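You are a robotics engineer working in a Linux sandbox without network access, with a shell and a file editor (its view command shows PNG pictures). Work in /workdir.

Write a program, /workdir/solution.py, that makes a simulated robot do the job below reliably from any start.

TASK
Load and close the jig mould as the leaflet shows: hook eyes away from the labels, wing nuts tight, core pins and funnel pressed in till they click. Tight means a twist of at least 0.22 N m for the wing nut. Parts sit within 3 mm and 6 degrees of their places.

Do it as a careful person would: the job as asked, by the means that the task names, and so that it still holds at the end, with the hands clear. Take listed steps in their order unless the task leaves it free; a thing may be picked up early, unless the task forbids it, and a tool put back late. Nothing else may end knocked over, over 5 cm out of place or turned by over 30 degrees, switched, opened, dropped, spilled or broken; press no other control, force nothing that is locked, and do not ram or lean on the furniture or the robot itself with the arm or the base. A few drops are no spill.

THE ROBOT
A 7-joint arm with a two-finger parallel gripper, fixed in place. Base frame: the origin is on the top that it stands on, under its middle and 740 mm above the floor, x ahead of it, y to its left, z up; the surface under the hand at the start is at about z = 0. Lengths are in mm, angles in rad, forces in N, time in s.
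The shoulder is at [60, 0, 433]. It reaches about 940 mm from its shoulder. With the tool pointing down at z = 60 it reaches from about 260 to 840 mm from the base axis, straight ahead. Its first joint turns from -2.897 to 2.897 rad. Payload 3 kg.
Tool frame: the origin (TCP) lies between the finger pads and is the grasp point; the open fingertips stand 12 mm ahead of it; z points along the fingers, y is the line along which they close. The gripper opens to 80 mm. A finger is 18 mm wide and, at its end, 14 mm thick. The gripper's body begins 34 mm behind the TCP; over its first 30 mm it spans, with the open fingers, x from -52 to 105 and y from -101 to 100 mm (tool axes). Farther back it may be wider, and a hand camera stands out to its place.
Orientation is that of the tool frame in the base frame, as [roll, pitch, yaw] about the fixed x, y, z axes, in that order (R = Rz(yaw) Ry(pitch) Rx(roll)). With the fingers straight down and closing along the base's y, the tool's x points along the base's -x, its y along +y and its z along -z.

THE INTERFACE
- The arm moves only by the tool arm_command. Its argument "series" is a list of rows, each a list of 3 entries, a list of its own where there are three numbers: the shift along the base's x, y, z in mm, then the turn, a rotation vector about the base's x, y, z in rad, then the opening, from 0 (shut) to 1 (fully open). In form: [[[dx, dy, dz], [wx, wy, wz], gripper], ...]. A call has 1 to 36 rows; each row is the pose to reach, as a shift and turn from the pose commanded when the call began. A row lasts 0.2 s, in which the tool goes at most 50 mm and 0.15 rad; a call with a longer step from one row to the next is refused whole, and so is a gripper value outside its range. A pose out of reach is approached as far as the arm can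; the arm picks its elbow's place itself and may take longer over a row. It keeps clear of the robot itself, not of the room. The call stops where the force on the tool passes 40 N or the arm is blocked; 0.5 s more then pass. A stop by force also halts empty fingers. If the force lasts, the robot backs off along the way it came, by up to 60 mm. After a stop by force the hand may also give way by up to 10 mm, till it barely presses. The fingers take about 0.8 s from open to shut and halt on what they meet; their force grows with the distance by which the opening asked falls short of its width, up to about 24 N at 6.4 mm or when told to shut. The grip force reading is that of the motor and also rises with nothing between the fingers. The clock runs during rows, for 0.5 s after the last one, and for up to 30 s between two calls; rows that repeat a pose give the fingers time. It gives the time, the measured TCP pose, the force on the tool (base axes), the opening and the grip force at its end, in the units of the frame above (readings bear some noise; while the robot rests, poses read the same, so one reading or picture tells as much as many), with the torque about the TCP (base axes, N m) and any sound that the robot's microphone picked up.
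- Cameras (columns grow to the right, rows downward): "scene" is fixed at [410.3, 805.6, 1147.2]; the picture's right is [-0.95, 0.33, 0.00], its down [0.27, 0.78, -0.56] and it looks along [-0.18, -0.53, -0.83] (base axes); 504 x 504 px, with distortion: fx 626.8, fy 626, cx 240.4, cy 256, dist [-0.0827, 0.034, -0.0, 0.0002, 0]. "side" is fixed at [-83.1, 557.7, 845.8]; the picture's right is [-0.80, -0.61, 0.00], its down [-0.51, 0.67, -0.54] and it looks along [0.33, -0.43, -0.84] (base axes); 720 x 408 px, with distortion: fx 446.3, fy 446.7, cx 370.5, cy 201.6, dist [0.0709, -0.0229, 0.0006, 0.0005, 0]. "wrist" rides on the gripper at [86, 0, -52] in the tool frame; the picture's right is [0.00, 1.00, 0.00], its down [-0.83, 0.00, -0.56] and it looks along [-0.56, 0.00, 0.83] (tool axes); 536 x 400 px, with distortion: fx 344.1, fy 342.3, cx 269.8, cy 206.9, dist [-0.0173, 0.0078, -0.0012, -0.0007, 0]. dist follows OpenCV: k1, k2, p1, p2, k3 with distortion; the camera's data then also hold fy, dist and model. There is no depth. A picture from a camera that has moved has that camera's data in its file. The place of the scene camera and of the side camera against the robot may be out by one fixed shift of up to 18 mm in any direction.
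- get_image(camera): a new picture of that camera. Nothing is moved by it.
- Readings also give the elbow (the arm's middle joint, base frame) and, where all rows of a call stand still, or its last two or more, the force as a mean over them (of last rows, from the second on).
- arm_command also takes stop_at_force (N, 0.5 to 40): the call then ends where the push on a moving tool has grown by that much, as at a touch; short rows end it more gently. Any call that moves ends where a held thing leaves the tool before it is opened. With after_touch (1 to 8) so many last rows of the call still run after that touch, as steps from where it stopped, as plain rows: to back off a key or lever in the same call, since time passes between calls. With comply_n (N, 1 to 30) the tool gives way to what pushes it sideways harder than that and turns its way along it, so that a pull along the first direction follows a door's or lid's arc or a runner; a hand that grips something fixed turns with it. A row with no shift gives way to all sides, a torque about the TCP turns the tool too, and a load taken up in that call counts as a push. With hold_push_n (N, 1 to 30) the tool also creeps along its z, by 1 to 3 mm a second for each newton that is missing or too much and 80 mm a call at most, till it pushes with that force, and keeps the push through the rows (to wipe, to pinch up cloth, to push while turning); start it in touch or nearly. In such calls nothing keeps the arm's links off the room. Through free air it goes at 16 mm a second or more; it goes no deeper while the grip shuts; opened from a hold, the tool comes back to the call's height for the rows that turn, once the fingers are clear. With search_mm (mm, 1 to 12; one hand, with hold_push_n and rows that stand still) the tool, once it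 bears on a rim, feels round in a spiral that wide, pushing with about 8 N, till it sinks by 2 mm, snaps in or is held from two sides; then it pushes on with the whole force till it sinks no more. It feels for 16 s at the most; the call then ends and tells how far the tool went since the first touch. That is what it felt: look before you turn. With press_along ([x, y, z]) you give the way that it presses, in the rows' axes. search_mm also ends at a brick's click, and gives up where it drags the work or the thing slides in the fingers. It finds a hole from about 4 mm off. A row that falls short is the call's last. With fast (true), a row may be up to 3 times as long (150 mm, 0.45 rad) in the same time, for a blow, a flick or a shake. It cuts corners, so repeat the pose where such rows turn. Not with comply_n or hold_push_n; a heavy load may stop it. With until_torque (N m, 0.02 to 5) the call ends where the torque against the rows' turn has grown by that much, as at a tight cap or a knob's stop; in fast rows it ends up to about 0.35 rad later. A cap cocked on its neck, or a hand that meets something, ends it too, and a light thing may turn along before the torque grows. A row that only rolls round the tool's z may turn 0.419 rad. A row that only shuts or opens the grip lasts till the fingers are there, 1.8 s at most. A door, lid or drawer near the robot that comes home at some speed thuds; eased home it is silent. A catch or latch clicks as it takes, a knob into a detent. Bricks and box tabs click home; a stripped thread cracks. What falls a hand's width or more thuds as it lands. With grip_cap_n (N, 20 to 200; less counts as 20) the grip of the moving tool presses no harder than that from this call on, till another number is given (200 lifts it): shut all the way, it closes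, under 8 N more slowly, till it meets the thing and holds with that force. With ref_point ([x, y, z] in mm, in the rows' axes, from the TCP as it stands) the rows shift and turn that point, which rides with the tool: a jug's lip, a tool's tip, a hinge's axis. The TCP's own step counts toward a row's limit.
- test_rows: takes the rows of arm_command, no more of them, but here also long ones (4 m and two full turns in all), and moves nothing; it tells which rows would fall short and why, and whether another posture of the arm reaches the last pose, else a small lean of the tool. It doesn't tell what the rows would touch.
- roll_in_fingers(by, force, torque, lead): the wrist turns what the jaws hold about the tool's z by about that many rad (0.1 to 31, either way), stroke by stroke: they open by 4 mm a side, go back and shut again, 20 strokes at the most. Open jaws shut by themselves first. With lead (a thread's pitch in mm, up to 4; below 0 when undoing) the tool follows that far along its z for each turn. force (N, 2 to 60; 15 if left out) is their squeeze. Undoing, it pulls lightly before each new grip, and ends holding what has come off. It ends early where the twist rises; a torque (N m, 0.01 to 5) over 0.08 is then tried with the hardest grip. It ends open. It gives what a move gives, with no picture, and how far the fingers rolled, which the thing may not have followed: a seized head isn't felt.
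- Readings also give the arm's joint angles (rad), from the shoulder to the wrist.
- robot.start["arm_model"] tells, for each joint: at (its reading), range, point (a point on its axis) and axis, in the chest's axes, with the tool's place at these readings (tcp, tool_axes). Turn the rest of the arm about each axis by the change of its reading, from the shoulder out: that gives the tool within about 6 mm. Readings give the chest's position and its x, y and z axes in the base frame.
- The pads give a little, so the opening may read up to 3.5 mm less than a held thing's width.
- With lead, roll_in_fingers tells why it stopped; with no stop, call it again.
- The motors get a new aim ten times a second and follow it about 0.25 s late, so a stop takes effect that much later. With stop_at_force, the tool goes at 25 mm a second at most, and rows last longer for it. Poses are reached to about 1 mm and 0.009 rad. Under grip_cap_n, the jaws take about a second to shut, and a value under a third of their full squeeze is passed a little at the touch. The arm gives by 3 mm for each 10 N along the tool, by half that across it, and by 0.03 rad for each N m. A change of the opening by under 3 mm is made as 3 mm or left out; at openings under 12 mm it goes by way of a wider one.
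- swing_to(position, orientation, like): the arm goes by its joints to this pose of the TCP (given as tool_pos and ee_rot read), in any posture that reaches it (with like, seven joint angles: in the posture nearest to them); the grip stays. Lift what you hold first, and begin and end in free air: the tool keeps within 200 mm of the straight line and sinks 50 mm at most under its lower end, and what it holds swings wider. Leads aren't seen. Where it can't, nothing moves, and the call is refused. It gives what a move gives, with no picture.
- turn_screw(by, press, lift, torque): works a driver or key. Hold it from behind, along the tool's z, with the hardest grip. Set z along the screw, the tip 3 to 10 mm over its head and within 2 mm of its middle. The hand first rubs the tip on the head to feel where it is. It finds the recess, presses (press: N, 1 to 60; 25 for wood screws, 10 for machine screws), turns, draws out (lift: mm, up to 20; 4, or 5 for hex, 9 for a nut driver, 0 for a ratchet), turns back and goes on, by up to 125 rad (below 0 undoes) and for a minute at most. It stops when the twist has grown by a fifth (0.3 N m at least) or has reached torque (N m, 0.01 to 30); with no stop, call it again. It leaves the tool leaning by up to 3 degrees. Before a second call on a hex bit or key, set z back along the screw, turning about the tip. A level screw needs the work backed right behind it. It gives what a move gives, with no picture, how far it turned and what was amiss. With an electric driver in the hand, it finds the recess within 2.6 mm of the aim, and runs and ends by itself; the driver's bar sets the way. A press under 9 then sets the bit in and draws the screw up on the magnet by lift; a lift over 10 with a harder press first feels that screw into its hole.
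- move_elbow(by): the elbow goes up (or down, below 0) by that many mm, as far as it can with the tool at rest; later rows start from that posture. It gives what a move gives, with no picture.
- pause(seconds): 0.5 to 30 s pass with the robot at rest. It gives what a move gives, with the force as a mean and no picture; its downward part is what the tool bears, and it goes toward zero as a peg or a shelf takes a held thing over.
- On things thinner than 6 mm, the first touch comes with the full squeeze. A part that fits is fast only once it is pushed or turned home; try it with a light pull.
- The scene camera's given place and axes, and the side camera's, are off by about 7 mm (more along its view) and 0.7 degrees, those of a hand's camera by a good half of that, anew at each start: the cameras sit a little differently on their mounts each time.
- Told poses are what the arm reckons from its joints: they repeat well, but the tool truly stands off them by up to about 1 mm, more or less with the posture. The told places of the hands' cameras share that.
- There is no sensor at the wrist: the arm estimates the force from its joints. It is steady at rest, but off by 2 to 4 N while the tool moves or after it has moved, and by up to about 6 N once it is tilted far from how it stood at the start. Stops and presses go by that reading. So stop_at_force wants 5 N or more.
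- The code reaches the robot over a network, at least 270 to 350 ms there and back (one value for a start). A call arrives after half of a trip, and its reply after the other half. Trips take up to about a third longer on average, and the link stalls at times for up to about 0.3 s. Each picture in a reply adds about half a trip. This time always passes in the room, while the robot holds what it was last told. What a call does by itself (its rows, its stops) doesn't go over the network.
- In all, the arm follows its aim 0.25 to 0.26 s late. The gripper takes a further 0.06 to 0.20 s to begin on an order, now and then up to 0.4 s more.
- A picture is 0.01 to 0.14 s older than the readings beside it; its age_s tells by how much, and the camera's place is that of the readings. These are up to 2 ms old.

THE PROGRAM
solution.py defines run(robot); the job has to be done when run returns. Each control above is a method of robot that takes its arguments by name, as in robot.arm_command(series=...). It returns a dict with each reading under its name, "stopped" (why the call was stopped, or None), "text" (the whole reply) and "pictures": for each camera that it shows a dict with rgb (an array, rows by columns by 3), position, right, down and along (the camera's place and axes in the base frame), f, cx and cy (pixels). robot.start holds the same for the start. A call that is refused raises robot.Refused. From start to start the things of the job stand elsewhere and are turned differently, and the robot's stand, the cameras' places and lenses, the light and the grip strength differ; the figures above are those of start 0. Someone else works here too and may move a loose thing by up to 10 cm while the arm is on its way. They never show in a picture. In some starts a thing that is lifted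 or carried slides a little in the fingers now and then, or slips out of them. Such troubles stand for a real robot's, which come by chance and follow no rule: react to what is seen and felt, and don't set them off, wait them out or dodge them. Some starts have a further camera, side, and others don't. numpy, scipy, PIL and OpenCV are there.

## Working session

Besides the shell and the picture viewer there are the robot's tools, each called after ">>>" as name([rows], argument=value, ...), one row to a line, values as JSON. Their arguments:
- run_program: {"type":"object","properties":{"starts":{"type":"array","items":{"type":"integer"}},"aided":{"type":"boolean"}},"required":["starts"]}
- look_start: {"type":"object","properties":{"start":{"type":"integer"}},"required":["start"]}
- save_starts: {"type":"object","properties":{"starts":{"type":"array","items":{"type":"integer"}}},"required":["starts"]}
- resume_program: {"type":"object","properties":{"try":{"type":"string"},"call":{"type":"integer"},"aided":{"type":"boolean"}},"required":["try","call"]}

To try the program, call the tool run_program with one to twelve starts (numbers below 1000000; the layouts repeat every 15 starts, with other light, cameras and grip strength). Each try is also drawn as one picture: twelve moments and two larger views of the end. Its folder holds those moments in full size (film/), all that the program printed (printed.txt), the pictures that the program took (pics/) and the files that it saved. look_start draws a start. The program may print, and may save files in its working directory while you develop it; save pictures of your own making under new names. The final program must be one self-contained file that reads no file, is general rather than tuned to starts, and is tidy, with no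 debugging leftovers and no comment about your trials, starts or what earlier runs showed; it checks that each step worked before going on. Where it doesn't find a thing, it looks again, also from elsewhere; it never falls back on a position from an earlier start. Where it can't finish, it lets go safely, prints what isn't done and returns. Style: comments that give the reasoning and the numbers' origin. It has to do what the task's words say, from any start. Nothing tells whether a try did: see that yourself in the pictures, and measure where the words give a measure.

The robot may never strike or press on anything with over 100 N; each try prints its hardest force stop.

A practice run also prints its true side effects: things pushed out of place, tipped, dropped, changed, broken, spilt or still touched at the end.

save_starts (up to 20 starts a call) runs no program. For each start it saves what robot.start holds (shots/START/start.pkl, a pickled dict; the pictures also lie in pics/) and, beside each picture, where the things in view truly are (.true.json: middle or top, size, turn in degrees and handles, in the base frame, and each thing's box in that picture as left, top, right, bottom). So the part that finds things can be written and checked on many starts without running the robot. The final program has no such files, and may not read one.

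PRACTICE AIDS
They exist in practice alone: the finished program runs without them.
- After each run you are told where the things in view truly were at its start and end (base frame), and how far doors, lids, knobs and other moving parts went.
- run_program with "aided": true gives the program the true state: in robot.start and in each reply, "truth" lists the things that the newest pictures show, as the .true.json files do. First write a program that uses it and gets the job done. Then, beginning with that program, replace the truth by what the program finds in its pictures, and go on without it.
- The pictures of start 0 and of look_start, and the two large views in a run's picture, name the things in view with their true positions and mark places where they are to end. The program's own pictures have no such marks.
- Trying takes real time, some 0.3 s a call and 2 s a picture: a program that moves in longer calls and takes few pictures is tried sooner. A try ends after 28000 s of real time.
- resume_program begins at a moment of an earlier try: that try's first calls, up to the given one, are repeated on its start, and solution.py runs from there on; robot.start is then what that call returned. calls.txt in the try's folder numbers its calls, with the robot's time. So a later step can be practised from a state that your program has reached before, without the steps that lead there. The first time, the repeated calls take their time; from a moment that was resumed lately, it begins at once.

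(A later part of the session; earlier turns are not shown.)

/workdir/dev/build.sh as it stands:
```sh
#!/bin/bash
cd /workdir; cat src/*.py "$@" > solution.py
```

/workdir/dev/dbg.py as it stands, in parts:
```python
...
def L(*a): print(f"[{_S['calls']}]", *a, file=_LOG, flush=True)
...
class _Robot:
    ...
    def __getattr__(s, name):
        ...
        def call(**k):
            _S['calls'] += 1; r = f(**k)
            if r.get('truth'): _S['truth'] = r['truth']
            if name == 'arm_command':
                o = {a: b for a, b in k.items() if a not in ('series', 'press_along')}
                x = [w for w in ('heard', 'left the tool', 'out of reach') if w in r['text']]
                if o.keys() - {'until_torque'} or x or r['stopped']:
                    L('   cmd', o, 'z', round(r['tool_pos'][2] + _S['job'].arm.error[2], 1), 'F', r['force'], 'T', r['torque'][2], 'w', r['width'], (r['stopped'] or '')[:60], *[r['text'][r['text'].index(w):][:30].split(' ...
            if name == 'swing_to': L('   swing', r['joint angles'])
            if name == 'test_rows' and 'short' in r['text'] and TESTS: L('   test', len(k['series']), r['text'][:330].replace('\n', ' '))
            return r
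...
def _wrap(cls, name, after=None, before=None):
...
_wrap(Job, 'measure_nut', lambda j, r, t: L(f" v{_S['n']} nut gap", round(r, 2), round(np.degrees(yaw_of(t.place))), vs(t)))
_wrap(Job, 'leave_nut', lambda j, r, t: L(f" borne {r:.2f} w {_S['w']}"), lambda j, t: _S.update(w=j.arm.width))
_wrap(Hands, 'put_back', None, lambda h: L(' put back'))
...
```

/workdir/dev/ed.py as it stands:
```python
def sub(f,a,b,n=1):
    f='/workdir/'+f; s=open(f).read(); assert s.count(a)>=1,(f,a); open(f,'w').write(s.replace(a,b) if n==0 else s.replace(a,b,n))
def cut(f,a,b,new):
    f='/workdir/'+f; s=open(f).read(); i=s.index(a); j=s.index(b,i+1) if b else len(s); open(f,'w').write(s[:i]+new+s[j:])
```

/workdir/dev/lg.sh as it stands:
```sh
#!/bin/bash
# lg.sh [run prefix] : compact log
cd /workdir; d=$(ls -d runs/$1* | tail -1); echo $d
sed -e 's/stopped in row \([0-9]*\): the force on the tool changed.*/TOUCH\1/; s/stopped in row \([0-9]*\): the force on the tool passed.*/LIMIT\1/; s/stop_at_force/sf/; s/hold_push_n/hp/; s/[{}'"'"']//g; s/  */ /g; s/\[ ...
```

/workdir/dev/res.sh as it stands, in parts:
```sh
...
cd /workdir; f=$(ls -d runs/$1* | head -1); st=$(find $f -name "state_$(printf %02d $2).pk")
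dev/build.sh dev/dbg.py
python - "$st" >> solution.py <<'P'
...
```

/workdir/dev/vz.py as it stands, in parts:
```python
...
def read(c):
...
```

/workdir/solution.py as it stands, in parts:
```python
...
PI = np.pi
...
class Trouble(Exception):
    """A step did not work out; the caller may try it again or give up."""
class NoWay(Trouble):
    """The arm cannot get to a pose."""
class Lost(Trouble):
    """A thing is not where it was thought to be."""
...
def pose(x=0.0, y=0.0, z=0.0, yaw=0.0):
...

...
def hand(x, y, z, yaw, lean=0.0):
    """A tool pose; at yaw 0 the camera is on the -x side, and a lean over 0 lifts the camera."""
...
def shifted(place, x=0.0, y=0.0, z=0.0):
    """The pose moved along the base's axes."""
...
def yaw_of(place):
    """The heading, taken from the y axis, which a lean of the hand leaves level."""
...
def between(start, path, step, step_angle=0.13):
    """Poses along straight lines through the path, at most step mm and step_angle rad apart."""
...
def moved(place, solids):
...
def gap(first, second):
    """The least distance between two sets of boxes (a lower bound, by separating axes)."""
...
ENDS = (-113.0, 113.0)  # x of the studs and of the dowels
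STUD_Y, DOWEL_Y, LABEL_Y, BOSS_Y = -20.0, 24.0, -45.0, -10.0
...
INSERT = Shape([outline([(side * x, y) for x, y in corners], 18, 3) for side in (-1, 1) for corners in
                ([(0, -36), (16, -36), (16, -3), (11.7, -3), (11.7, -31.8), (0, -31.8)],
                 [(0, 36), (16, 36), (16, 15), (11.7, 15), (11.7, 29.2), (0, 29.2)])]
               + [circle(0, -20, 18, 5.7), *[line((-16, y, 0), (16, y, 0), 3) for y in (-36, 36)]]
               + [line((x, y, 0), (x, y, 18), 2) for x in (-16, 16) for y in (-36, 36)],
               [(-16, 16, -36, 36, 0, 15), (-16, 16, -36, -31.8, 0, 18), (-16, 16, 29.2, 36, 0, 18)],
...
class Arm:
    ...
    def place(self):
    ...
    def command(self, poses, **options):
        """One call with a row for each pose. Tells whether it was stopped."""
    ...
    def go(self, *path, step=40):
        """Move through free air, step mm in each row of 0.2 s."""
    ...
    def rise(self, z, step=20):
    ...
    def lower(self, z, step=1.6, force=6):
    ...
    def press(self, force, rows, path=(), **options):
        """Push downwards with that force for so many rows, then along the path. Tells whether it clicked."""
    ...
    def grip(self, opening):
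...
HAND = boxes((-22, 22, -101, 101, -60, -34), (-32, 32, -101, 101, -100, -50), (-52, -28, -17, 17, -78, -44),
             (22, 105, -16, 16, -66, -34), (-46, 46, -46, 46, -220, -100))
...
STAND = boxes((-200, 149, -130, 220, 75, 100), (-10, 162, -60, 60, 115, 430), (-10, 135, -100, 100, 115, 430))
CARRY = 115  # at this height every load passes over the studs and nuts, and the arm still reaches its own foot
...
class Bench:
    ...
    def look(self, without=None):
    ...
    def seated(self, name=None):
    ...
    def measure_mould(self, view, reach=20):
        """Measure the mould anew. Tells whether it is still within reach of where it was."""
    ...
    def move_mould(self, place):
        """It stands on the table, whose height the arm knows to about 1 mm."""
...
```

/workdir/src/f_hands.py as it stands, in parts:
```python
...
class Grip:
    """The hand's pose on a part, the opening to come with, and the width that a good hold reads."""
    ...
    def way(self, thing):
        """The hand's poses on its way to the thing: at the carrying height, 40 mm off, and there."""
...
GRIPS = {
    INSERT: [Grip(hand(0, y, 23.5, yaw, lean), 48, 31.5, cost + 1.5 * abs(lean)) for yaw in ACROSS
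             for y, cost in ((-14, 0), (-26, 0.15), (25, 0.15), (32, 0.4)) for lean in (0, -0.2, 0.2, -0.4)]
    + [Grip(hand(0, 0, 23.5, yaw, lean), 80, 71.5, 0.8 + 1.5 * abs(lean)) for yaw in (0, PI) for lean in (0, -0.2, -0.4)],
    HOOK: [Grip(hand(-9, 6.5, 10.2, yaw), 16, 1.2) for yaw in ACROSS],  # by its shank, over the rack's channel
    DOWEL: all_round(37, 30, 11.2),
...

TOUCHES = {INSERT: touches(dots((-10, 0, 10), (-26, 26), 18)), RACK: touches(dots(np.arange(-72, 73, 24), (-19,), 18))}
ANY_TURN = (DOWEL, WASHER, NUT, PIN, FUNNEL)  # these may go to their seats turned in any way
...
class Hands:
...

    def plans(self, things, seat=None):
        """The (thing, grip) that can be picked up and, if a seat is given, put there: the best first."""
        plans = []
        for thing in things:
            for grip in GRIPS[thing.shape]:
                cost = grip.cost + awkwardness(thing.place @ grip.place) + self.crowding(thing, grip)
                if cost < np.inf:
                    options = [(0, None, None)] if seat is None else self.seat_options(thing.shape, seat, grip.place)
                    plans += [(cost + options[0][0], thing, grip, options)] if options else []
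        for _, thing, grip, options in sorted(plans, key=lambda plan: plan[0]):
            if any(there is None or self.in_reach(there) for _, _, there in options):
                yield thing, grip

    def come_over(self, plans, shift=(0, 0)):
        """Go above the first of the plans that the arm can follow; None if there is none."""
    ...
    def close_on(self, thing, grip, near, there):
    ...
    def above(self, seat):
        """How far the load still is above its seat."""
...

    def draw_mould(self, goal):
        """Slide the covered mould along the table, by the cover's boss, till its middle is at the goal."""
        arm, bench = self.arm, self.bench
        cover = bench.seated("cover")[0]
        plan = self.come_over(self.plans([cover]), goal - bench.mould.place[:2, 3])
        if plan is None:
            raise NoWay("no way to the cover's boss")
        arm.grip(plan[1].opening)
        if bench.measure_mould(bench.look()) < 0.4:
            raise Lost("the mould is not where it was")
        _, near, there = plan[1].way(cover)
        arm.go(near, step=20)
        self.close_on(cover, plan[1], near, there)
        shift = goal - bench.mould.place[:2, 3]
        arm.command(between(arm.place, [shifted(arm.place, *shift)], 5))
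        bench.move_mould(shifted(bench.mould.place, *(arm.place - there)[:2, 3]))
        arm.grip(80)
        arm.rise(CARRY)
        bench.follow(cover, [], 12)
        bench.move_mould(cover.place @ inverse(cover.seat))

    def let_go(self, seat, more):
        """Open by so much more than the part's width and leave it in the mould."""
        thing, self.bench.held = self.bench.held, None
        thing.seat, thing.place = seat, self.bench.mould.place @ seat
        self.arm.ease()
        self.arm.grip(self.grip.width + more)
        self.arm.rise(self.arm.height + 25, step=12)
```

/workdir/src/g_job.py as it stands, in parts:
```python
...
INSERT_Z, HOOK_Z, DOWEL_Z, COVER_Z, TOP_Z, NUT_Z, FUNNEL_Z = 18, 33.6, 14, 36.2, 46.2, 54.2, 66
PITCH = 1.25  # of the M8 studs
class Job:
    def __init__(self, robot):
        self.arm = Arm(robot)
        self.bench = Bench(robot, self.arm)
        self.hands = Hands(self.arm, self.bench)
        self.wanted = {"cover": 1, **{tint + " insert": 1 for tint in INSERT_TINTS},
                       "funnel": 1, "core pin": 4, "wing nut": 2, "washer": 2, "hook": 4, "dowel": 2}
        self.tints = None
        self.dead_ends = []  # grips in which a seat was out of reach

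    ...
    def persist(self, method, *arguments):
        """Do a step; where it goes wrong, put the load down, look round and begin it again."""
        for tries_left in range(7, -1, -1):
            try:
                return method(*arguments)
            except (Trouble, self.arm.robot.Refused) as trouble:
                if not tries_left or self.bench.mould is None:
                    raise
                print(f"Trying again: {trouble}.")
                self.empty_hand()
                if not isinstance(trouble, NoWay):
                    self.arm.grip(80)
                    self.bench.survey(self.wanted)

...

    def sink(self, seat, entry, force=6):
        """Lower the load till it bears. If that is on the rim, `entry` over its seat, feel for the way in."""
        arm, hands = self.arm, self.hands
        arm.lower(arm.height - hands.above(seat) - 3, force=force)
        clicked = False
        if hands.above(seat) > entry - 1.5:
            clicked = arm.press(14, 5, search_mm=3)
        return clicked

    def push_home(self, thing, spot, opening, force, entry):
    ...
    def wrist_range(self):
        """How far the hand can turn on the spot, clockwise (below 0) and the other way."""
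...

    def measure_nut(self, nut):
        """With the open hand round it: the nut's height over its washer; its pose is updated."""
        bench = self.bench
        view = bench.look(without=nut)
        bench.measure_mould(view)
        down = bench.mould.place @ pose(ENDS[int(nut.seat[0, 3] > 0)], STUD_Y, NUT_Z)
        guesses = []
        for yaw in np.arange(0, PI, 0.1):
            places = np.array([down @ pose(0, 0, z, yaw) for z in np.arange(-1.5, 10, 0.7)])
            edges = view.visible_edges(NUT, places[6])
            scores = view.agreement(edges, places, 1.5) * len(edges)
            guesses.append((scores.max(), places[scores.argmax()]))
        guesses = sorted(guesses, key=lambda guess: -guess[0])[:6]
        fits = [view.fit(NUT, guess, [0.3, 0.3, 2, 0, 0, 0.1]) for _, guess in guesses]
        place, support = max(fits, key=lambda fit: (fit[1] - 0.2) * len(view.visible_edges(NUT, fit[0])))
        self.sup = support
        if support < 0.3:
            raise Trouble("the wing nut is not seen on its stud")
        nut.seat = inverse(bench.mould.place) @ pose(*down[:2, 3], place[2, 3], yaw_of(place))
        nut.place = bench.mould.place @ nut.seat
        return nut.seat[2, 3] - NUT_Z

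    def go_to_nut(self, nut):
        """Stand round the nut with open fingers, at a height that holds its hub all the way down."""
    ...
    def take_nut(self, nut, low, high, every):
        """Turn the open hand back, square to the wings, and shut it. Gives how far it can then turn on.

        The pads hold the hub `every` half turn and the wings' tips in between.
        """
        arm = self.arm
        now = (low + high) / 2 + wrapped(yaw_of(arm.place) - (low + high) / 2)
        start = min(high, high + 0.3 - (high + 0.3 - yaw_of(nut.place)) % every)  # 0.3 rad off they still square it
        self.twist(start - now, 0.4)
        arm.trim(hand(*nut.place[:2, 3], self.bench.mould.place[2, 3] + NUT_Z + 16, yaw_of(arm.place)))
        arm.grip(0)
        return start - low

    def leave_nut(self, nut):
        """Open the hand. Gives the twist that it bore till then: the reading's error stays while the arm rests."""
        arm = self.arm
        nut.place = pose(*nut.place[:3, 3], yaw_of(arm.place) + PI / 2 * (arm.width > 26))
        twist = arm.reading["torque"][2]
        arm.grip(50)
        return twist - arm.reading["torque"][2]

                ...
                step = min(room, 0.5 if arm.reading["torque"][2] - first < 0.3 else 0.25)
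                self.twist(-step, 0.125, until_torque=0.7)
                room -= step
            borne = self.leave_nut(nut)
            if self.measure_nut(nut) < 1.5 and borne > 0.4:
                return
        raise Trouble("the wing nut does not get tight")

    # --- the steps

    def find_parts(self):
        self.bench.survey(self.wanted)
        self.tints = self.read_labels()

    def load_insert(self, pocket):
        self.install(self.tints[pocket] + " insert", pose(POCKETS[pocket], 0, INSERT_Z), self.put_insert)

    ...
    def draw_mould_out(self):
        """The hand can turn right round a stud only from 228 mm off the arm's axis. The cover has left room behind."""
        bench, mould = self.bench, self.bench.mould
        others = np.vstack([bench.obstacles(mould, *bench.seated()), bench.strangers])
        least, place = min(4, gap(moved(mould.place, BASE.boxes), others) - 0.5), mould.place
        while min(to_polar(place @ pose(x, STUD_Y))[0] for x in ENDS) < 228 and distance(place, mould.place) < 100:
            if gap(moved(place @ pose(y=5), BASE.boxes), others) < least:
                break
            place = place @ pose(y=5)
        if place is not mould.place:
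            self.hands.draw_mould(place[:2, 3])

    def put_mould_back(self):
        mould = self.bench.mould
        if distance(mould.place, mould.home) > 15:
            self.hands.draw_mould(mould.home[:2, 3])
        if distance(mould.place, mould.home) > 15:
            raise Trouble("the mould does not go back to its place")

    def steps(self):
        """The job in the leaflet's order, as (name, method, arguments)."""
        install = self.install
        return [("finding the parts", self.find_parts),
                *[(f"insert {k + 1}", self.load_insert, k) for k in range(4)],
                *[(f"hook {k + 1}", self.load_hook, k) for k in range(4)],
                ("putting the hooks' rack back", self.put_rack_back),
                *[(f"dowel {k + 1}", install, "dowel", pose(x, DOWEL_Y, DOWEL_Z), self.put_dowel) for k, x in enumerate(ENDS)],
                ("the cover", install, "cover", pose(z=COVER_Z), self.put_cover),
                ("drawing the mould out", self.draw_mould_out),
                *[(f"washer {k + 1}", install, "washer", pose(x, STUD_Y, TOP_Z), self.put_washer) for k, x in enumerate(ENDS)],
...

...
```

```bash
cd /workdir; cat src/c_vision.py
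```

```text
# ----------------------------------------------------------------------------------------------
# Seeing
# ----------------------------------------------------------------------------------------------

def orientation_maps(image, weak):
    """Cosine and sine of twice the gradient's direction, faded out for gradients under `weak`."""
    gx, gy = (cv2.Sobel(image, cv2.CV_32F, *order, scale=0.125) for order in ((1, 0), (0, 1)))
    xx, yy, xy = (gx * gx).mean(2), (gy * gy).mean(2), (gx * gy).mean(2)
    return np.dstack([xx - yy, 2 * xy]) / (xx + yy + weak ** 2)[..., None]


def adjusted(place, change):
    """The pose shifted (mm) and turned (rad) along and about its own axes."""
    return place @ pose(*change[:3]) @ turn(change[3:])


# Tints as log(red / green) and log(blue / green) less those of the table's wood, and their spread.
TINTS = {"wood": (0.03, 0.0, 0.14), "grey": (-0.15, 0.27, 0.11), "steel": (-0.12, 0.21, 0.11), "red": (0.8, 0.22, 0.28),
         "blue": (-0.55, 0.85, 0.3), "yellow": (0.05, -0.48, 0.19), "green": (-0.63, -0.5, 0.28),
         "orange": (0.7, -0.25, 0.3)}


def chroma(image):
    return image[..., ::2] - image[..., 1:2]


class View:
    """A picture of the wrist camera. `things` are those that may hide something in it."""

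    def __init__(self, picture, tool, opening, mount, wood, things=()):
        self.picture, self.tool, self.camera = picture, tool, tool @ mount
        self.opening, self.wood, self.things, self.maps = opening, wood, list(things), {}
        # On a log scale an edge is as strong in the shade as in the light.
        self.image = cv2.GaussianBlur(np.log(picture["rgb"].astype(np.float32) + 14), (0, 0), 0.7)
        self.size = np.array(self.image.shape[1::-1])

    def middle(self):
        """The spot on the table that the camera looks at."""
        return self.camera[:2, 3] - self.camera[:2, 2] * self.camera[2, 3] / self.camera[2, 2]

    def pixels(self, points):
        local = (points - self.camera[:3, 3]) @ self.camera[:3, :3]
        x, y = (local[..., :2] / np.maximum(local[..., 2:], 10)).T
        k1, k2, p1, p2, _ = self.picture["dist"]
        r = np.minimum(x * x + y * y, 2)
        scale = 1 + k1 * r + k2 * r * r
        u, v = x * scale + 2 * p1 * x * y + p2 * (r + 2 * x * x), y * scale + p1 * (r + 2 * y * y) + 2 * p2 * x * y
        return np.array([self.picture["f"] * u + self.picture["cx"], self.picture["fy"] * v + self.picture["cy"]]).T

    def shows(self, points, but=None):
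        """Which points are in the picture and not behind the fingers or a thing other than `but`."""
        pixels = self.pixels(points)
        shown = ((pixels > 3) & (pixels < self.size - 4)).all(1)
        blockers = [(thing.shape, thing.place, 0.3) for thing in self.things if thing is not but]
        if but != "fingers":
            blockers.append((fingers(self.opening), self.tool, 0.8))
        for shape, place, margin in blockers:
            back = inverse(place)
            shown &= ~shape.hides(apply(back, points), apply(back, self.camera[:3, 3]), margin)
        return shown

    def own_edges(self, shape, place):
        """The shape's edges that it does not hide itself."""
        eye = apply(inverse(place), self.camera[:3, 3])
        edges = shape.contours(eye)
        return edges[~shape.hides(edges[:, :3], eye, -0.45)]

    def visible_edges(self, shape, place, but=None):
        edges = self.own_edges(shape, place)
        return edges[self.shows(apply(place, edges[:, :3]), but)]

    def project(self, edges, places):
        """Pixels and unit normals of edge samples, for one pose or many."""
        rotations = np.swapaxes(places[..., :3, :3], -1, -2)
        points = edges[:, :3] @ rotations + places[..., None, :3, 3]
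        pixels = self.pixels(points)
        along = unit(self.pixels(points + 0.1 * edges[:, 3:] @ rotations) - pixels)
        return pixels, along[..., ::-1] * (-1, 1)

    def sample(self, image, pixels):
        return np.stack([map_coordinates(image[..., k], [pixels[..., 1], pixels[..., 0]], order=1, mode="nearest")
                         for k in range(image.shape[2])], -1)

    def colour(self, points):
        """The median colour at those of the points that can be seen, or None."""
        points = points[self.shows(points)]
        return np.median(self.sample(self.image, self.pixels(points)), 0) if len(points) else None

    def tinted(self, tint):
        """A map of how well each pixel has the tint, from 0 to 1; the fingers' pixels count as 0.4."""
        if tint not in self.maps:
            light = self.image.mean(2)
            if tint.startswith("not "):
                result = 1 - self.tinted(tint[4:])
            elif tint == "thin":  # darker than what lies on both sides of it
                result = cv2.morphologyEx(light, cv2.MORPH_BLACKHAT, np.ones((11, 11))) / 0.3 - 0.2
            elif tint == "dark":
                result = (np.median(light) - light) / 0.4 - 0.6
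            elif tint == "white":
                result = (light - cv2.medianBlur((40 * light).astype(np.uint8), 81) / 40) / 0.25
            else:
                *middle, spread = TINTS[tint]
                result = np.exp(-0.5 * np.square((chroma(self.image) - self.wood - middle) / spread).sum(2))
            result = np.clip(result, 0, 1).astype(np.float32)
            for block in fingers(self.opening).blocks:
                corners = apply(self.tool, list(itertools.product(*block.reshape(3, 2))))
                cv2.fillConvexPoly(result, cv2.convexHull(self.pixels(corners).astype(np.int32)), 0.4)
            result[[0, -1]], result[:, [0, -1]] = 0.4, 0.4  # so does all that is outside the picture
            self.maps[tint] = result
        return self.maps[tint]

    def likeness(self, patch, spots):
        """For each (x, y, z, yaw), the share of the patch's points that have its tint."""
        tint, (x, y, z) = patch[0], patch[1].T
        c, s = np.cos(spots[:, 3:]), np.sin(spots[:, 3:])
        points = spots[:, None, :3] + np.stack([c * x - s * y, s * x + c * y, 0 * c + z], 2)
        pixels = np.clip(self.pixels(points).round().astype(int), 0, self.size - 1)
        return self.tinted(tint)[pixels[..., 1], pixels[..., 0]].mean(1)

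    def search(self, kind, height, middle, reach, heading=None, most=6):
        """Things of a kind that stand at that height within reach of the middle, as (score, pose)."""
        steps = np.arange(-(reach // kind.step), reach // kind.step + 1) * kind.step
        x, y = (grid.ravel() for grid in np.meshgrid(steps, steps))
        pivot = apply(pose(*middle[:2], height, heading or 0.0), kind.pivot)
        spots = np.c_[pivot[0] + x, pivot[1] + y, 0 * x + height, 0 * x][np.hypot(x, y) <= reach]
        pixels = self.pixels(spots[:, :3] + (0, 0, kind.rings[0][1][0, 2]))
        spots = spots[((pixels > 0) & (pixels < self.size)).all(1)]
        yaw_step = min(0.2, 1.2 * kind.step / kind.radius)
        if not kind.period:
            yaws = np.zeros(1)
        elif heading is None:
            yaws = np.arange(0, kind.period, yaw_step)
        else:
            yaws = heading + np.arange(-0.4, 0.41, yaw_step)
        scores, patches = np.ones(len(spots)), kind.rings + kind.patches
        for number, (tint, points) in enumerate(patches):
            if number == len(kind.rings):
                spots, scores = np.repeat(spots, len(yaws), 0), np.repeat(scores, len(yaws))
                spots[:, 3] = np.resize(yaws, len(spots))
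            share = self.likeness((tint, points - kind.pivot), spots)
            spots, scores = spots[share > 0.42], (scores * share ** (1 / len(patches)))[share > 0.42]
        found = []
        while len(spots) and len(found) < most:
            best = spots[np.argmax(scores)]
            close = np.linalg.norm(spots[:, :2] - best[:2], axis=1) < max(6, 3 * kind.step)
            if kind.period:
                close &= np.abs(wrapped((spots[:, 3] - best[3]) * 2 * PI / kind.period)) < 1
            order = np.argsort(-scores[close])[:300]
            places = np.array([pose(*spot) @ pose(*-kind.pivot) for spot in spots[close][order]])
            edges = self.visible_edges(kind.shape, places[0])
            if len(edges) >= 6:
                place = places[np.argmax(scores[close][order] + self.agreement(edges, places, 1.5))]
                place, support = self.fit(kind.shape, place, [5, 5, 0, 0, 0, 0.1 * bool(kind.period)])
                shown = len(self.visible_edges(kind.shape, place)) / len(self.own_edges(kind.shape, place))
                found.append((scores.max() * support * shown ** 0.5, place))
            spots, scores = spots[~close], scores[~close]
        return sorted(found, key=lambda sighting: -sighting[0])

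    def locate(self, shape, place, reach, twist, doubt, but=None):
        """By edges alone, the pose within reach and twist of the given one; also gives the support."""
        step, size = max(1, reach / 12), np.abs(shape.boxes[:, :, :2]).max()
        steps = np.arange(-reach, reach + 0.1, step)
        yaws = np.linspace(-twist, twist, 2 * int(twist * size / step / 1.5) + 1) if twist else [0]
        places = np.array([place @ pose(x, y, 0, yaw) for x in steps for y in steps for yaw in yaws])
        edges = self.visible_edges(shape, place, but)
        if len(edges) < 6:
            return place, 0.0
        scores = self.agreement(edges[::len(edges) // 90 + 1], places, 1.5 * step)
        scores -= 0.002 * np.linalg.norm((places - place)[:, :2, 3], axis=1)  # where the edges leave it open, it has stayed
        guesses = places[np.argsort(-scores)[:12:4]]
        fits = [self.fit(shape, guess, doubt, but) if step < 1.5 else
                self.locate(shape, guess, 2 * step, min(twist, 2 * step / size), doubt, but) for guess in guesses]
        return max(fits, key=lambda fit: fit[1])

    def agreement(self, edges, places, blur):
        """For each pose, how well the picture's edges agree with the given ones: from -1 to 1."""
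        if blur not in self.maps:
            self.maps[blur] = cv2.GaussianBlur(orientation_maps(self.image, 0.025), (0, 0), blur)
        pixels, normals = self.project(edges, np.asarray(places))
        c, s = self.sample(self.maps[blur], pixels).T
        nx, ny = normals.T
        inside = ((pixels > 0) & (pixels < self.size - 1)).all(-1).T
        return ((c * (nx * nx - ny * ny) + s * 2 * nx * ny) * inside).mean(0)

    def match(self, edges, place, reach):
        """For each sample the picture's edge within reach px across it: pixels, normals and weights."""
        pixels, normals = self.project(edges, place)
        offsets = np.arange(-reach - 1, reach + 1.01, 0.5)
        strip = pixels[:, None, None] + offsets[:, None] * normals[:, None, None]
        strip = strip + np.array([-1.2, 0, 1.2])[:, None, None] * (normals[:, ::-1] * (1, -1))[:, None, None]
        # Edges are put half way up in the picture's own scale; the log would pull them to the dark side.
        profile = np.exp(self.sample(self.image, strip)).mean(1)
        slope = np.linalg.norm(profile[:, 2:] - profile[:, :-2], axis=2) / profile.mean((1, 2))[:, None] / 3 ** 0.5
        before, here, after, offsets = slope[:, :-2], slope[:, 1:-1], slope[:, 2:], offsets[2:-2]
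        peaks = here * ((here >= before) & (here >= after))
        best = np.arange(len(edges)), np.argmax(peaks * np.exp(-0.5 * (offsets / reach) ** 2), 1)
        bend = np.minimum(before[best] - 2 * here[best] + after[best], -1e-6)
        offset = offsets[best[1]] + np.clip(0.25 * (before[best] - after[best]) / bend, -0.25, 0.25)
        return pixels + offset[:, None] * normals, normals, peaks[best] ** 2 / (peaks[best] ** 2 + 0.03 ** 2)

    def fit(self, shape, place, doubt, but=None):
        """The pose that fits the picture's edges best, and the share of them that it explains.

        `doubt` tells by how much the given pose may be off along and about its own axes.
        """
        change, support = fit_edges([(self, shape, lambda change: adjusted(place, change), but)], doubt, (4, 2.5, 1.5, 1.5))
        return adjusted(place, change), support[0]


def fit_edges(sights, doubt, reaches):
    """The changes, each about as large as its doubt, that lay shapes' edges on those of pictures.

    A sight is (view, shape, the shape's pose as a function of the changes, the thing that it is).
    Also gives the share of each sight's edges that is explained.
    """
    doubt = np.maximum(doubt, 1e-6)
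    change, support = np.zeros(len(doubt)), np.zeros(len(sights))
    trials = np.vstack([change, np.diag(0.01 * doubt)])
    for reach in reaches:
        matches = {}
        for k, (view, shape, placing, but) in enumerate(sights):
            edges = view.visible_edges(shape, placing(change), but)
            if len(edges) >= 6:
                matches[k] = edges, *view.match(edges, placing(change), reach)
        support[:] = 0
        for _ in range(3):
            # In units of the doubt the prior has the weight 1, like an edge that is good to 1 px.
            normal, pull = np.eye(len(doubt)), change / doubt
            for k, (edges, targets, normals, weights) in matches.items():
                view, _, placing, _ = sights[k]
                pixels = view.project(edges, np.array([placing(change + trial) for trial in trials]))[0]
                misses = ((pixels - targets) * normals).sum(2)
                slopes, trust = (misses[1:] - misses[0]) / 0.01, weights / (1 + (misses[0] / (reach / 3)) ** 2)
                normal, pull = normal + slopes * trust @ slopes.T, pull + slopes * trust @ misses[0]
                support[k] = np.mean(weights * (np.abs(misses[0]) < 1.0))
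            change = change - doubt * np.linalg.solve(normal, pull)
    return change, support


def calibrate(views, mount, landmarks=()):
    """The camera's true pose on the hand, from the fingers and from (shape, pose) seen in many views.

    The told pose may be out by some 4 mm, more along the view, and by 0.007 rad. The fingers fix the
    shift; things further off, seen from several sides, fix the turn.
    """
    def seen(view, change):
        return view.camera @ inverse(view.tool @ adjusted(mount, change))

    def darkness(view, mounts, outs, zs):
        ys = [side * (view.opening / 2 + out) for side in (-1, 1) for out in outs]
        points = np.array([(8.75, y, z, 1) for y in ys for z in zs]) @ (view.camera @ inverse(mounts)).transpose(0, 2, 1)
        return -view.sample(view.image, view.pixels(points[..., :3])).mean((1, 2))

    if not landmarks:  # a first guess: the pads are dark up to their white bands and down to their tips
        shifts = itertools.product(np.arange(-9, 9.1), np.arange(-9, 9.1), range(-14, 15, 2))
        mounts = np.array([mount @ pose(*shift) for shift in shifts])
        mount = mounts[np.argmax(sum(darkness(view, mounts, [8.4], (-3, 1, 5)) - darkness(view, mounts, [10.4], (-3, 1, 5))
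                                     + darkness(view, mounts, (3, 7), [8]) - darkness(view, mounts, (3, 7), [10.6])
                                     for view in views))]
    sights = []
    for view in views:
        view.camera = view.tool @ mount
        sights.append((view, fingers(view.opening), lambda c, v=view: seen(v, c[:6]) @ v.tool, "fingers"))
        sights += [(view, shape, lambda c, v=view, k=6 + 3 * k, p=place: seen(v, c[:6]) @ p @ pose(c[k], c[k + 1], 0, c[k + 2]),
                    None) for k, (shape, place) in enumerate(landmarks)]
    change, support = fit_edges(sights, [3, 3, 3, 0.005, 0.005, 0.005] + [3, 3, 0.01] * len(landmarks), (6, 4, 3, 2, 1.5, 1.5))
    if support.max() < 0.5:
        raise Trouble("the fingers are not seen well enough to calibrate the camera")
    for view in views:
        view.camera, view.maps = view.tool @ adjusted(mount, change[:6]), {}
    return adjusted(mount, change[:6])
```

```bash
cd /workdir; ls runs | tail -5; W=170 dev/lg.sh 042 | head -40; W=170 dev/lg.sh 042 | tail -60
```

```text
038_start15
039_start15
040_start15
041_start15
042_start15
runs/042_start15
[496] == 13 drawing the mould out t 816.2 cpu 1 wall 749 
[501] v91 mould 0.76 [244.53 68.48 0.31] -90.11
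[504] cmd sf: 7 z 61.9 F [0.9, -0.2, 0.7] T -0.02 w 55.9 
[506] cmd z 62.0 F [-2.0, 0.4, 0.8] T -0.12 w 0.0 stopped in row 13: the held thing left the tool; the command left the tool; the commanded p
[510] v92 follow cover [297. 58.9 36.5 0. 0. -92.5] err [22. -8.1 0.3] -0.5
[510] == 14 washer 1 t 833.7 cpu 2 wall 786 
[514] v93 measure washer True err [-0. 0.7 0.] 0.0
[516] v94 measure washer True err [0.2 0.9 0.] 0.0
[518] cmd sf: 7 z 13.7 F [0.2, -0.7, 1.8] T -0.04 w 40.0 
[519] picked washer [0. 0. 14.5 -180. 0. -112.5] w 20.8 q [0.96 0.8 0.09 2.25 -0.56 0.11 0.4]
[524] v95 held 0.97 [0.1 -0. -1. 0.1 -0.3 -0.] err [-0.7 0.5 0.6] 0.0
[524] v95 mould 0.18 [296.99 58.93 0.31] -92.47
[524] !! Trying again: the mould is not where it was.
[524] put back
[526] v96 held 0.97 [0.2 -0. -1.1 0.2 -0.3 -0.] err [0.3 1.4 -0.2] 0.0
[531] cmd sf: 6 z 13.7 F [0.5, -0.3, 1.2] T -0.17 w 20.8 TOUCH15
[541] v97 mould 0.22 [296.99 58.93 0.31] -92.47
[561] survey 5 views; mount [1.9 1.1 1.6 0. 0.1 0.1] strangers 140 cpu 11
[561] mould base 275,68,-92; rack 184,-224,-107; funnel 367,-292,0; core pin 310,-273,-0; core pin 307,-225,0; core pin 302,-177,-0; core pin 314,-321,0; wing nut 313,335
[561] == 14 washer 1 t 919.7 cpu 11 wall 851 
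[565] v103 measure washer True err [-0.6 0.4 0.] 0.0
[567] v104 measure washer True err [-0.3 0.6 0.] 0.0
[569] cmd sf: 7 z 14.6 F [0.7, 1.0, 2.1] T -0.02 w 39.8 
[570] picked washer [0. 0. 14.5 -180. 0. -112.5] w 20.5 q [1.03 0.79 0.05 2.27 -0.39 0.1 0.27]
[575] v105 held 0.96 [-0.2 -0.1 0. 0. -0.5 0.] err [-0.7 0.8 -0.1] 0.0
[575] v105 mould 0.6 [276.32 68.35 0.66] -92.3
[578] v106 held 0.98 [-0.1 -0. -0.1 0. -0.6 0.] err [0. 1. -0.1] 0.0
[578] v106 mould 0.56 [276.23 68.07 1.16] -92.34
[581] cmd sf: 6 z 60.7 F [-0.4, 0.5, 3.6] T 0.03 w 20.5 TOUCH15
[581] let go at -1.0
[586] v107 mould 0.58 [275.75 68.01 1.13] -92.58
[586] v107 inspect [-0.1 -0.4 -0.1 0.1 -0.1 -0.] err [-0.1 0.8 1.3] 0.0
[586] == 15 washer 2 t 956.9 cpu 14 wall 889 
[591] v108 measure washer True err [-0.4 1.3 0.] 0.0
[593] v109 measure washer True err [-0.4 1.2 0.] 0.0
[595] cmd sf: 7 z 14.7 F [0.5, 0.0, 1.9] T -0.01 w 39.5 
[596] picked washer [0. 0. 14.5 -180. 0. -112.5] w 19.5 q [1.19 0.76 -0.01 2.38 -0.47 -0. 0.48]
[601] swing [0.002, 0.372, 0.293, 2.723, -1.033, 0.126, -0.829]
[604] v110 held 0.81 [0.6 -0. 0.1 -0. -0.3 -0.] err [-0. 0.2 -0.2] 0.0
[1039] v153 mould 0.9 [273.31 61.27 0.45] -93.0
[1058] survey 5 views; mount [1.9 1.1 1.6 0. 0.1 0.1] strangers 140 cpu 35
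[1058] mould base 273,61,-93; rack 184,-224,-107; funnel 367,-292,-0; core pin 310,-273,0; core pin 302,-177,-0; core pin 314,-320,0; core pin 306,-225,-0
[1058] == 21 checking wing nut 2 t 1647.2 cpu 35 wall 2532 
[1062] swing [-1.836, -0.689, 2.175, 2.663, 1.503, 0.555, 0.431]
[1063] swing [-2.227, -0.463, 2.515, 2.683, 1.3, 0.272, 0.503]
[1066] v159 mould 0.71 [273.52 60.83 0.71] -92.79
[1068] cmd sf: 7 z 70.9 F [-0.6, -0.5, 1.6] T 0.0 w 49.9 
[1075] range [-0.9 1.]
[1075] !! Trying again: no room to turn the wing nut.
[1084] v160 mould 0.91 [273.2 61.37 0.65] -93.06
[1102] survey 5 views; mount [1.9 1.1 1.6 0. 0.1 0.1] strangers 140 cpu 38
[1102] mould base 273,61,-93; rack 184,-224,-107; funnel 367,-292,0; core pin 306,-225,0; core pin 302,-177,0; core pin 310,-272,0; core pin 314,-320,-0
[1102] == 21 checking wing nut 2 t 1706.7 cpu 38 wall 2569 
[1107] swing [-1.88, -0.658, 2.204, 2.66, 1.466, 0.527, 0.445]
[1108] swing [-2.21, -0.469, 2.491, 2.679, 1.288, 0.298, 0.515]
[1111] v166 mould 0.72 [273.89 60.94 0.79] -92.79
[1113] cmd sf: 7 z 71.4 F [-0.8, 0.4, 0.7] T -0.09 w 49.9 
[1120] range [-0.8 0.9]
[1120] !! Trying again: no room to turn the wing nut.
[1129] v167 mould 0.89 [273.34 61.42 0.5] -93.05
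[1147] survey 5 views; mount [1.9 1.1 1.6 0. 0.1 0.1] strangers 140 cpu 42
[1147] mould base 273,61,-93; rack 184,-224,-107; funnel 367,-292,0; core pin 302,-177,0; core pin 310,-272,0; core pin 314,-320,-0; core pin 306,-225,0
[1147] == 21 checking wing nut 2 t 1766.8 cpu 42 wall 2604 
[1151] swing [-1.843, -0.693, 2.183, 2.66, 1.511, 0.552, 0.429]
[1152] swing [-2.215, -0.471, 2.506, 2.677, 1.335, 0.279, 0.482]
[1155] v173 mould 0.72 [273.55 60.76 0.9] -92.83
[1157] cmd sf: 7 z 70.3 F [-0.7, -0.8, 2.0] T -0.03 w 49.9 
[1164] range [-0.8 0.87]
[1164] !! Trying again: no room to turn the wing nut.
[1173] v174 mould 0.88 [273.39 61.23 0.71] -93.05
[1192] survey 5 views; mount [1.9 1.1 1.6 0. 0.1 0.1] strangers 140 cpu 45
[1192] mould base 273,61,-93; rack 184,-224,-107; funnel 367,-292,0; core pin 302,-177,-0; core pin 314,-320,0; core pin 306,-225,0; core pin 310,-273,0
[1192] == 21 checking wing nut 2 t 1827.9 cpu 45 wall 2640 
[1196] swing [-1.859, -0.67, 2.19, 2.665, 1.484, 0.532, 0.443]
[1197] swing [-2.204, -0.468, 2.485, 2.683, 1.299, 0.298, 0.51]
[1200] v180 mould 0.71 [273.91 60.77 0.58] -92.82
[1202] cmd sf: 7 z 70.9 F [0.7, -0.2, 1.9] T 0.02 w 49.9 
[1209] range [-0.8 0.87]
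[1209] !! Trying again: no room to turn the wing nut.
[1218] v181 mould 0.92 [273.34 61.21 0.49] -93.03
[1236] survey 5 views; mount [1.9 1.1 1.6 0. 0.1 0.1] strangers 140 cpu 49
[1236] mould base 273,61,-93; rack 184,-224,-107; funnel 367,-292,0; core pin 302,-177,-0; core pin 313,-321,-0; core pin 305,-225,-0; core pin 310,-273,0
[1236] == 21 checking wing nut 2 t 1886.1 cpu 49 wall 2677 
[1240] swing [-1.688, -0.609, 2.164, 2.85, 1.719, 0.506, 0.297]
[1241] swing [-2.11, -0.4, 2.508, 2.836, 1.663, 0.237, 0.236]
[1244] v187 mould 0.66 [273.88 60.73 0.77] -92.83
[1246] cmd sf: 7 z 70.6 F [0.2, -0.8, 0.4] T -0.1 w 49.9 
[1253] range [-0.9 0.9]
[1253] !! Trying again: no room to turn the wing nut.
[1262] v188 mould 0.9 [273.42 61.29 0.64] -93.05
[1282] survey 5 views; mount [1.9 1.1 1.6 0. 0.1 0.1] strangers 140 cpu 53
[1282] mould base 273,61,-93; rack 184,-224,-107; funnel 367,-292,0; core pin 314,-320,-0; core pin 302,-177,-0; core pin 310,-273,-0; core pin 306,-225,-0
[1282] == 21 checking wing nut 2 t 1950.7 cpu 53 wall 2717 
[1286] swing [-1.868, -0.665, 2.201, 2.662, 1.489, 0.529, 0.438]
[1287] swing [-2.208, -0.469, 2.494, 2.681, 1.299, 0.291, 0.517]
[1290] v194 mould 0.68 [273.98 60.85 0.57] -92.84
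[1292] cmd sf: 7 z 70.6 F [-0.6, 1.4, 1.8] T -0.09 w 49.9 
[1299] range [-0.8 1.]
[1299] !! Stopped: no room to turn the wing nut. Not done: checking wing nut 2, putting the mould back, core pin 1, core pin 2, core pin 3, core pin 4, the funnel, cleari
```

```bash
cd /workdir; cat > /tmp/e1.py <<'E'
import sys; sys.path.insert(0,'dev')
from ed import *
H='src/f_hands.py'; J='src/g_job.py'
sub(H,'''TOUCHES = {INSERT''','''# The heavy mould slides out from between the pads unless one of them is behind the boss that it is drawn by.
TOWS = [Grip(hand(0, BOSS_Y, 27, yaw + aside), 56, 31.7, 2 * abs(aside)) for yaw in (0, PI) for aside in (0, -0.4, 0.4, -0.7, 0.7, -0.9, 0.9)]
TOUCHES = {INSERT''')
sub(H,'''    def plans(self, things, seat=None):''','''    def plans(self, things, seat=None, grips=None):''')
sub(H,'''            for grip in GRIPS[thing.shape]:''','''            for grip in GRIPS[thing.shape] if grips is None else grips:''')
cut(H,'    def draw_mould(self, goal):','    def let_go(','''    def draw_mould(self, goal, near_enough):
        """Slide the covered mould along the table, by the cover's boss, till its middle is at the goal."""
        arm, bench = self.arm, self.bench
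        cover = bench.seated("cover")[0]
        for _ in range(5):
            shift = goal - bench.mould.place[:2, 3]
            if np.hypot(*shift) < near_enough:
                return
            tows = [tow for tow in TOWS if gap(moved(shifted(cover.place @ tow.place, *shift), HAND), STAND) > 3]
            plan = self.come_over(self.plans([cover], grips=tows), shift)
            if plan is None:
                raise NoWay("no way to the cover's boss")
            arm.grip(plan[1].opening)
            if not bench.measure_mould(bench.look()):
                raise Lost("the mould is not where it was")
            _, near, there = plan[1].way(cover)
            arm.go(near, step=20)
            self.close_on(cover, plan[1], near, there)
            arm.command(between(arm.place, [shifted(arm.place, *shift)], 4))
            bench.move_mould(shifted(bench.mould.place, *(arm.place - there)[:2, 3]))
            arm.grip(70)
            arm.rise(CARRY)
            if not bench.measure_mould(bench.look(), 40):
                raise Lost("the mould has not followed the hand")
        raise Trouble("the mould cannot be slid along the table")

''')
sub(J,'self.hands.draw_mould(place[:2, 3])','self.hands.draw_mould(place[:2, 3], 8)')
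sub(J,'''        if place is not mould.place:
            self.hands''','''        self.hands''')
cut(J,'    def put_mould_back(self):','    def steps(self):','''    def put_mould_back(self):
        self.hands.draw_mould(self.bench.mould.home[:2, 3], 15)

''')
sub(J,'arm.lower(arm.height - hands.above(seat) - 3, force=force)','arm.lower(arm.height - hands.above(seat) - 3, 1.3)')
sub(J,'def sink(self, seat, entry, force=6):','def sink(self, seat, entry):')
sub(J,'''        clicked = False
        if hands.above(seat) > entry - 1.5:
            clicked = arm.press(14, 5, search_mm=3)
        return clicked
''','''        if hands.above(seat) > entry - 1.5:
            arm.press(14, 5, search_mm=3)
''')
cut(J,'''        self.sup = support''','''        return nut.seat[2, 3] - NUT_Z''','''        if support > 0.3:  # otherwise it is where the last stroke has left it
            self.seat_nut(nut, place[2, 3], yaw_of(place))
''')
sub(J,'''    def measure_nut(self, nut):''','''    def seat_nut(self, nut, z, yaw):
        mould = self.bench.mould.place
        nut.seat = pose(ENDS[int(nut.seat[0, 3] > 0)], STUD_Y, z - mould[2, 3], yaw - yaw_of(mould))
        nut.place = mould @ nut.seat

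    def measure_nut(self, nut):''')
sub(J,'''        arm.grip(0)
        return start - low
''','''        if arm.grip(0) < 8:
            raise Trouble("the wing nut is not on its stud")
        return start - low
''')
cut(J,'    def leave_nut(self, nut):','    # --- the steps','''    def stroke(self, nut, angle, step, limit):
        """Turn the nut and let it go. Gives the twist that it bore: the reading's error stays while the arm rests."""
        arm = self.arm
        before = yaw_of(arm.place)
        self.twist(-angle, step, until_torque=limit)
        turned = (before - yaw_of(arm.place) + 0.3) % (2 * PI) - 0.3
        self.seat_nut(nut, nut.place[2, 3] - turned * PITCH / (2 * PI), yaw_of(arm.place) + PI / 2 * (arm.width > 26))
        twist = arm.reading["torque"][2]
        arm.grip(50)
        return twist - arm.reading["torque"][2]

    def screw(self, end, tight):
        """Screw the nut on that stud down, till it is tight or only till it is 1.2 mm over its washer."""
        nut = min(self.bench.seated("wing nut"), key=lambda nut: abs(nut.seat[0, 3] - end))
        self.go_to_nut(nut)
        low, high = yaw_of(self.arm.place) + np.array(self.wrist_range())
        if high - low < 1.7:
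            raise Trouble("no room to turn the wing nut")
        borne = 0
        for _ in range(20):
            over = self.measure_nut(nut)
            due = (over - (0.2 if tight else 1.2)) * 2 * PI / PITCH
            if due < 1.5 or (borne > 0.15 and over < 2):
                break
            borne = self.run_down(nut, due, low, high)
        else:
            raise Trouble("the wing nut does not go down")
        if tight:
            self.tighten(nut, low, high)

    def run_down(self, nut, due, low, high):
        """Turn the nut by that angle in up to four strokes. Gives the twist of the last one."""
        for _ in range(4):
            angle = min(self.take_nut(nut, low, high, PI / 2), due, 5)
            borne, due = self.stroke(nut, angle, 0.3, 0.4), due - angle
            if due < 0.6 or borne > 0.15:
                break
        return borne

    def tighten(self, nut, low, high):
        """The twist is read to about 0.04 N m, so 0.36 leaves a wide margin over the 0.22 that are asked.

        The stop comes some 0.2 N m late; at about 1 N m the whole mould would turn on the table.
        """
        for _ in range(10):
            room = self.take_nut(nut, low, high, PI if high - low > 4 else PI / 2)
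            borne = self.stroke(nut, min(room, 3.5), 0.1, 0.45)
            if self.measure_nut(nut) < 1.5 and borne > 0.36:
                return
        raise Trouble("the wing nut does not get tight")

''')
sub('dev/dbg.py','''_wrap(Job, 'leave_nut', lambda j, r, t: L(f" borne {r:.2f} w {_S['w']}"), lambda j, t: _S.update(w=j.arm.width))''','''_wrap(Job, 'stroke', lambda j, r, t, a, *k: L(f" stroke {a:.1f} borne {r:.2f} w {_S['w']}"), lambda j, *a: _S.update(w=j.arm.width))
_wrap(Hands, 'draw_mould', None, lambda h, g, n: L(' draw to', g))''')
sub('dev/dbg.py','''if o.keys() - {'until_torque'} or x or r['stopped']:''','''if o.keys() - {'until_torque'} or x or r['stopped'] or np.hypot(*r['force'][:2]) > 10:''')
sub(J,'for tries_left in range(7, -1, -1):','for tries_left in range(4, -1, -1):')
E
python /tmp/e1.py; grep -n "draw_mould_out" -A12 src/g_job.py | head -14; dev/build.sh dev/dbg.py; echo "TESTS=False" >> solution.py; python -c "import ast;ast.parse(open('solution.py').read())"
```

```text
374:    def draw_mould_out(self):
375-        """The hand can turn right round a stud only from 228 mm off the arm's axis. The cover has left room behind."""
376-        bench, mould = self.bench, self.bench.mould
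377-        others = np.vstack([bench.obstacles(mould, *bench.seated()), bench.strangers])
378-        least, place = min(4, gap(moved(mould.place, BASE.boxes), others) - 0.5), mould.place
379-        while min(to_polar(place @ pose(x, STUD_Y))[0] for x in ENDS) < 228 and distance(place, mould.place) < 100:
380-            if gap(moved(place @ pose(y=5), BASE.boxes), others) < least:
381-                break
382-            place = place @ pose(y=5)
383-        self.hands.draw_mould(place[:2, 3], 8)
384-
385-    def put_mould_back(self):
386-        self.hands.draw_mould(self.bench.mould.home[:2, 3], 15)
--
```

```bash
cd /workdir; sed -i 's/for x in ENDS) < 228 and/for x in ENDS) < 233 and/; s/only from 228 mm off/only from about 230 mm off/; s/draw_mould(place\[:2, 3\], 8)/draw_mould(place[:2, 3], 7)/' src/g_job.py; dev/build.sh dev/dbg.py; echo "TESTS=False" >> solution.py
```

```text
(no output)
```

>>> run_program(starts=[32,36], aided=true)

```text
start 32: the program ran to its end; ended at 530 s after 319 calls; force stops 0; side effects: none; picture: runs/043_start32/film.png
truly, at the start (base frame, mm): mould base middle [290.0, -56.0, 32.0], turned -135.0 degrees; cavity insert middle [312.0, 174.0, 9.0], turned -152.0 degrees; heavy jig hook middle [205.0, -223.0, 19.0], turned -135.0 degrees; cavity insert middle [516.0, 19.0, 9.0], turned -152.0 degrees; heavy jig hook middle [171.0, -257.0, 19.0], turned -135.0 degrees; cavity insert middle [503.0, 131.0, 9.0], turned -144.0 degrees; heavy jig hook middle [137.0, -291.0, 19.0], turned -135.0 degrees; cavity insert middle [281.0, 100.0, 9.0], turned -157.0 degrees; heavy jig hook middle [103.0, -325.0, 19.0], turned -135.0 degrees; dowel pin middle [285.0, -345.0, 27.0], turned -122.0 degrees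; dowel pin middle [259.0, -386.0, 27.0], turned -122.0 degrees; mould cover middle [399.0, -150.0, 16.0], turned -127.0 degrees; thick washer middle [391.0, 232.0, 4.0], turned -106.0 degrees; thick washer middle [550.0, 234.0, 4.0], turned -167.0 degrees; wing nut middle [593.0, 106.0, 11.0], turned -77.0 degrees; wing nut middle [609.0, 221.0, 11.0], turned -131.0 degrees
truly, at the end (base frame, mm): mould base middle [290.0, -56.0, 32.0], turned -135.0 degrees; cavity insert middle [342.0, -5.0, 27.0], turned -135.0 degrees; heavy jig hook middle [205.0, -223.0, 19.0], turned -135.0 degrees; cavity insert middle [308.0, -39.0, 27.0], turned -135.0 degrees; heavy jig hook middle [171.0, -257.0, 19.0], turned -135.0 degrees; cavity insert middle [273.0, -73.0, 29.0], turned -135.0 degrees; heavy jig hook middle [137.0, -291.0, 19.0], turned -135.0 degrees; cavity insert middle [281.0, 100.0, 9.0], turned -157.0 degrees; heavy jig hook middle [103.0, -325.0, 19.0], turned -135.0 degrees; dowel pin middle [285.0, -345.0, 27.0], turned -122.0 degrees; dowel pin middle [259.0, -386.0, 27.0], turned -122.0 degrees; mould cover middle [399.0, -150.0, 16.0], turned -127.0 degrees; thick washer middle [391.0, 232.0, 4.0], turned -106.0 degrees; thick washer middle [550.0, 234.0, 4.0], turned -167.0 degrees; wing nut middle [593.0, 106.0, 11.0], turned -77.0 degrees; wing nut middle [609.0, 221.0, 11.0], turned -131.0 degrees
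Trying again: the arm did not get there: stopped in row 17: the held thing left the tool; the commanded pose is now the measured one.
Trying again: no yellow insert is in sight.
Trying again: no yellow insert is in sight.
Trying again: no yellow insert is in sight.
Stopped: no yellow insert is in sight. Not done: insert 3, insert 4, hook 1, hook 2, hook 3, hook 4, putting the hooks' rack back, dowel 1, dowel 2, the cover, drawing the mould out, washer 1, washer 2, wing nut 1, running wing nut 1 down, wing nut 2, tightening wing nut 2, tightening wing nut 1, checking wing nut 2, putting the mould back, core pin 1, core pin 2, core pin 3, core pin 4, the funnel, clearing the hand.

start 36: the program ran to its end; ended at 72 s after 36 calls; force stops 0; side effects: none; picture: runs/043_start36/film.png
truly, at the start (base frame, mm): mould base middle [245.0, -335.0, 32.0], turned -90.0 degrees; cavity insert middle [185.0, -48.0, 9.0], turned -91.0 degrees; heavy jig hook middle [91.0, -550.0, 19.0], turned -78.0 degrees; cavity insert middle [415.0, -170.0, 9.0], turned -117.0 degrees; heavy jig hook middle [101.0, -597.0, 19.0], turned -78.0 degrees; cavity insert middle [358.0, -60.0, 9.0], turned -56.0 degrees; heavy jig hook middle [111.0, -644.0, 19.0], turned -78.0 degrees; cavity insert middle [269.0, -163.0, 9.0], turned -95.0 degrees; heavy jig hook middle [121.0, -691.0, 19.0], turned -78.0 degrees; dowel pin middle [452.0, -564.0, 27.0], turned -117.0 degrees; dowel pin middle [430.0, -607.0, 27.0], turned -117.0 degrees; mould cover middle [439.0, -348.0, 16.0], turned -90.0 degrees; thick washer middle [280.0, -92.0, 4.0], turned -57.0 degrees; thick washer middle [216.0, 30.0, 4.0], turned -123.0 degrees; wing nut middle [298.0, 53.0, 11.0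], turned -93.0 degrees; wing nut middle [272.0, -39.0, 11.0], turned -155.0 degrees
truly, at the end (base frame, mm): mould base middle [245.0, -335.0, 32.0], turned -90.0 degrees; cavity insert middle [185.0, -48.0, 9.0], turned -91.0 degrees; heavy jig hook middle [91.0, -550.0, 19.0], turned -78.0 degrees; cavity insert middle [415.0, -170.0, 9.0], turned -117.0 degrees; heavy jig hook middle [101.0, -597.0, 19.0], turned -78.0 degrees; cavity insert middle [358.0, -60.0, 9.0], turned -56.0 degrees; heavy jig hook middle [111.0, -644.0, 19.0], turned -78.0 degrees; cavity insert middle [269.0, -163.0, 9.0], turned -95.0 degrees; heavy jig hook middle [121.0, -691.0, 19.0], turned -78.0 degrees; dowel pin middle [452.0, -564.0, 27.0], turned -117.0 degrees; dowel pin middle [430.0, -607.0, 27.0], turned -117.0 degrees; mould cover middle [439.0, -348.0, 16.0], turned -90.0 degrees; thick washer middle [280.0, -92.0, 4.0], turned -57.0 degrees; thick washer middle [216.0, 30.0, 4.0], turned -123.0 degrees; wing nut middle [298.0, 53.0, 11.0], turned -93.0 degrees; wing nut middle [272.0, -39.0, 11.0], turned -155.0 degrees
Trying again: no room can be made round the red insert.
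Trying again: no room can be made round the red insert.
Trying again: no room can be made round the red insert.
Trying again: no room can be made round the red insert.
Stopped: no room can be made round the red insert. Not done: insert 1, insert 2, insert 3, insert 4, hook 1, hook 2, hook 3, hook 4, putting the hooks' rack back, dowel 1, dowel 2, the cover, drawing the mould out, washer 1, washer 2, wing nut 1, running wing nut 1 down, wing nut 2, tightening wing nut 2, tightening wing nut 1, checking wing nut 2, putting the mould back, core pin 1, core pin 2, core pin 3, core pin 4, the funnel, clearing the hand.
```

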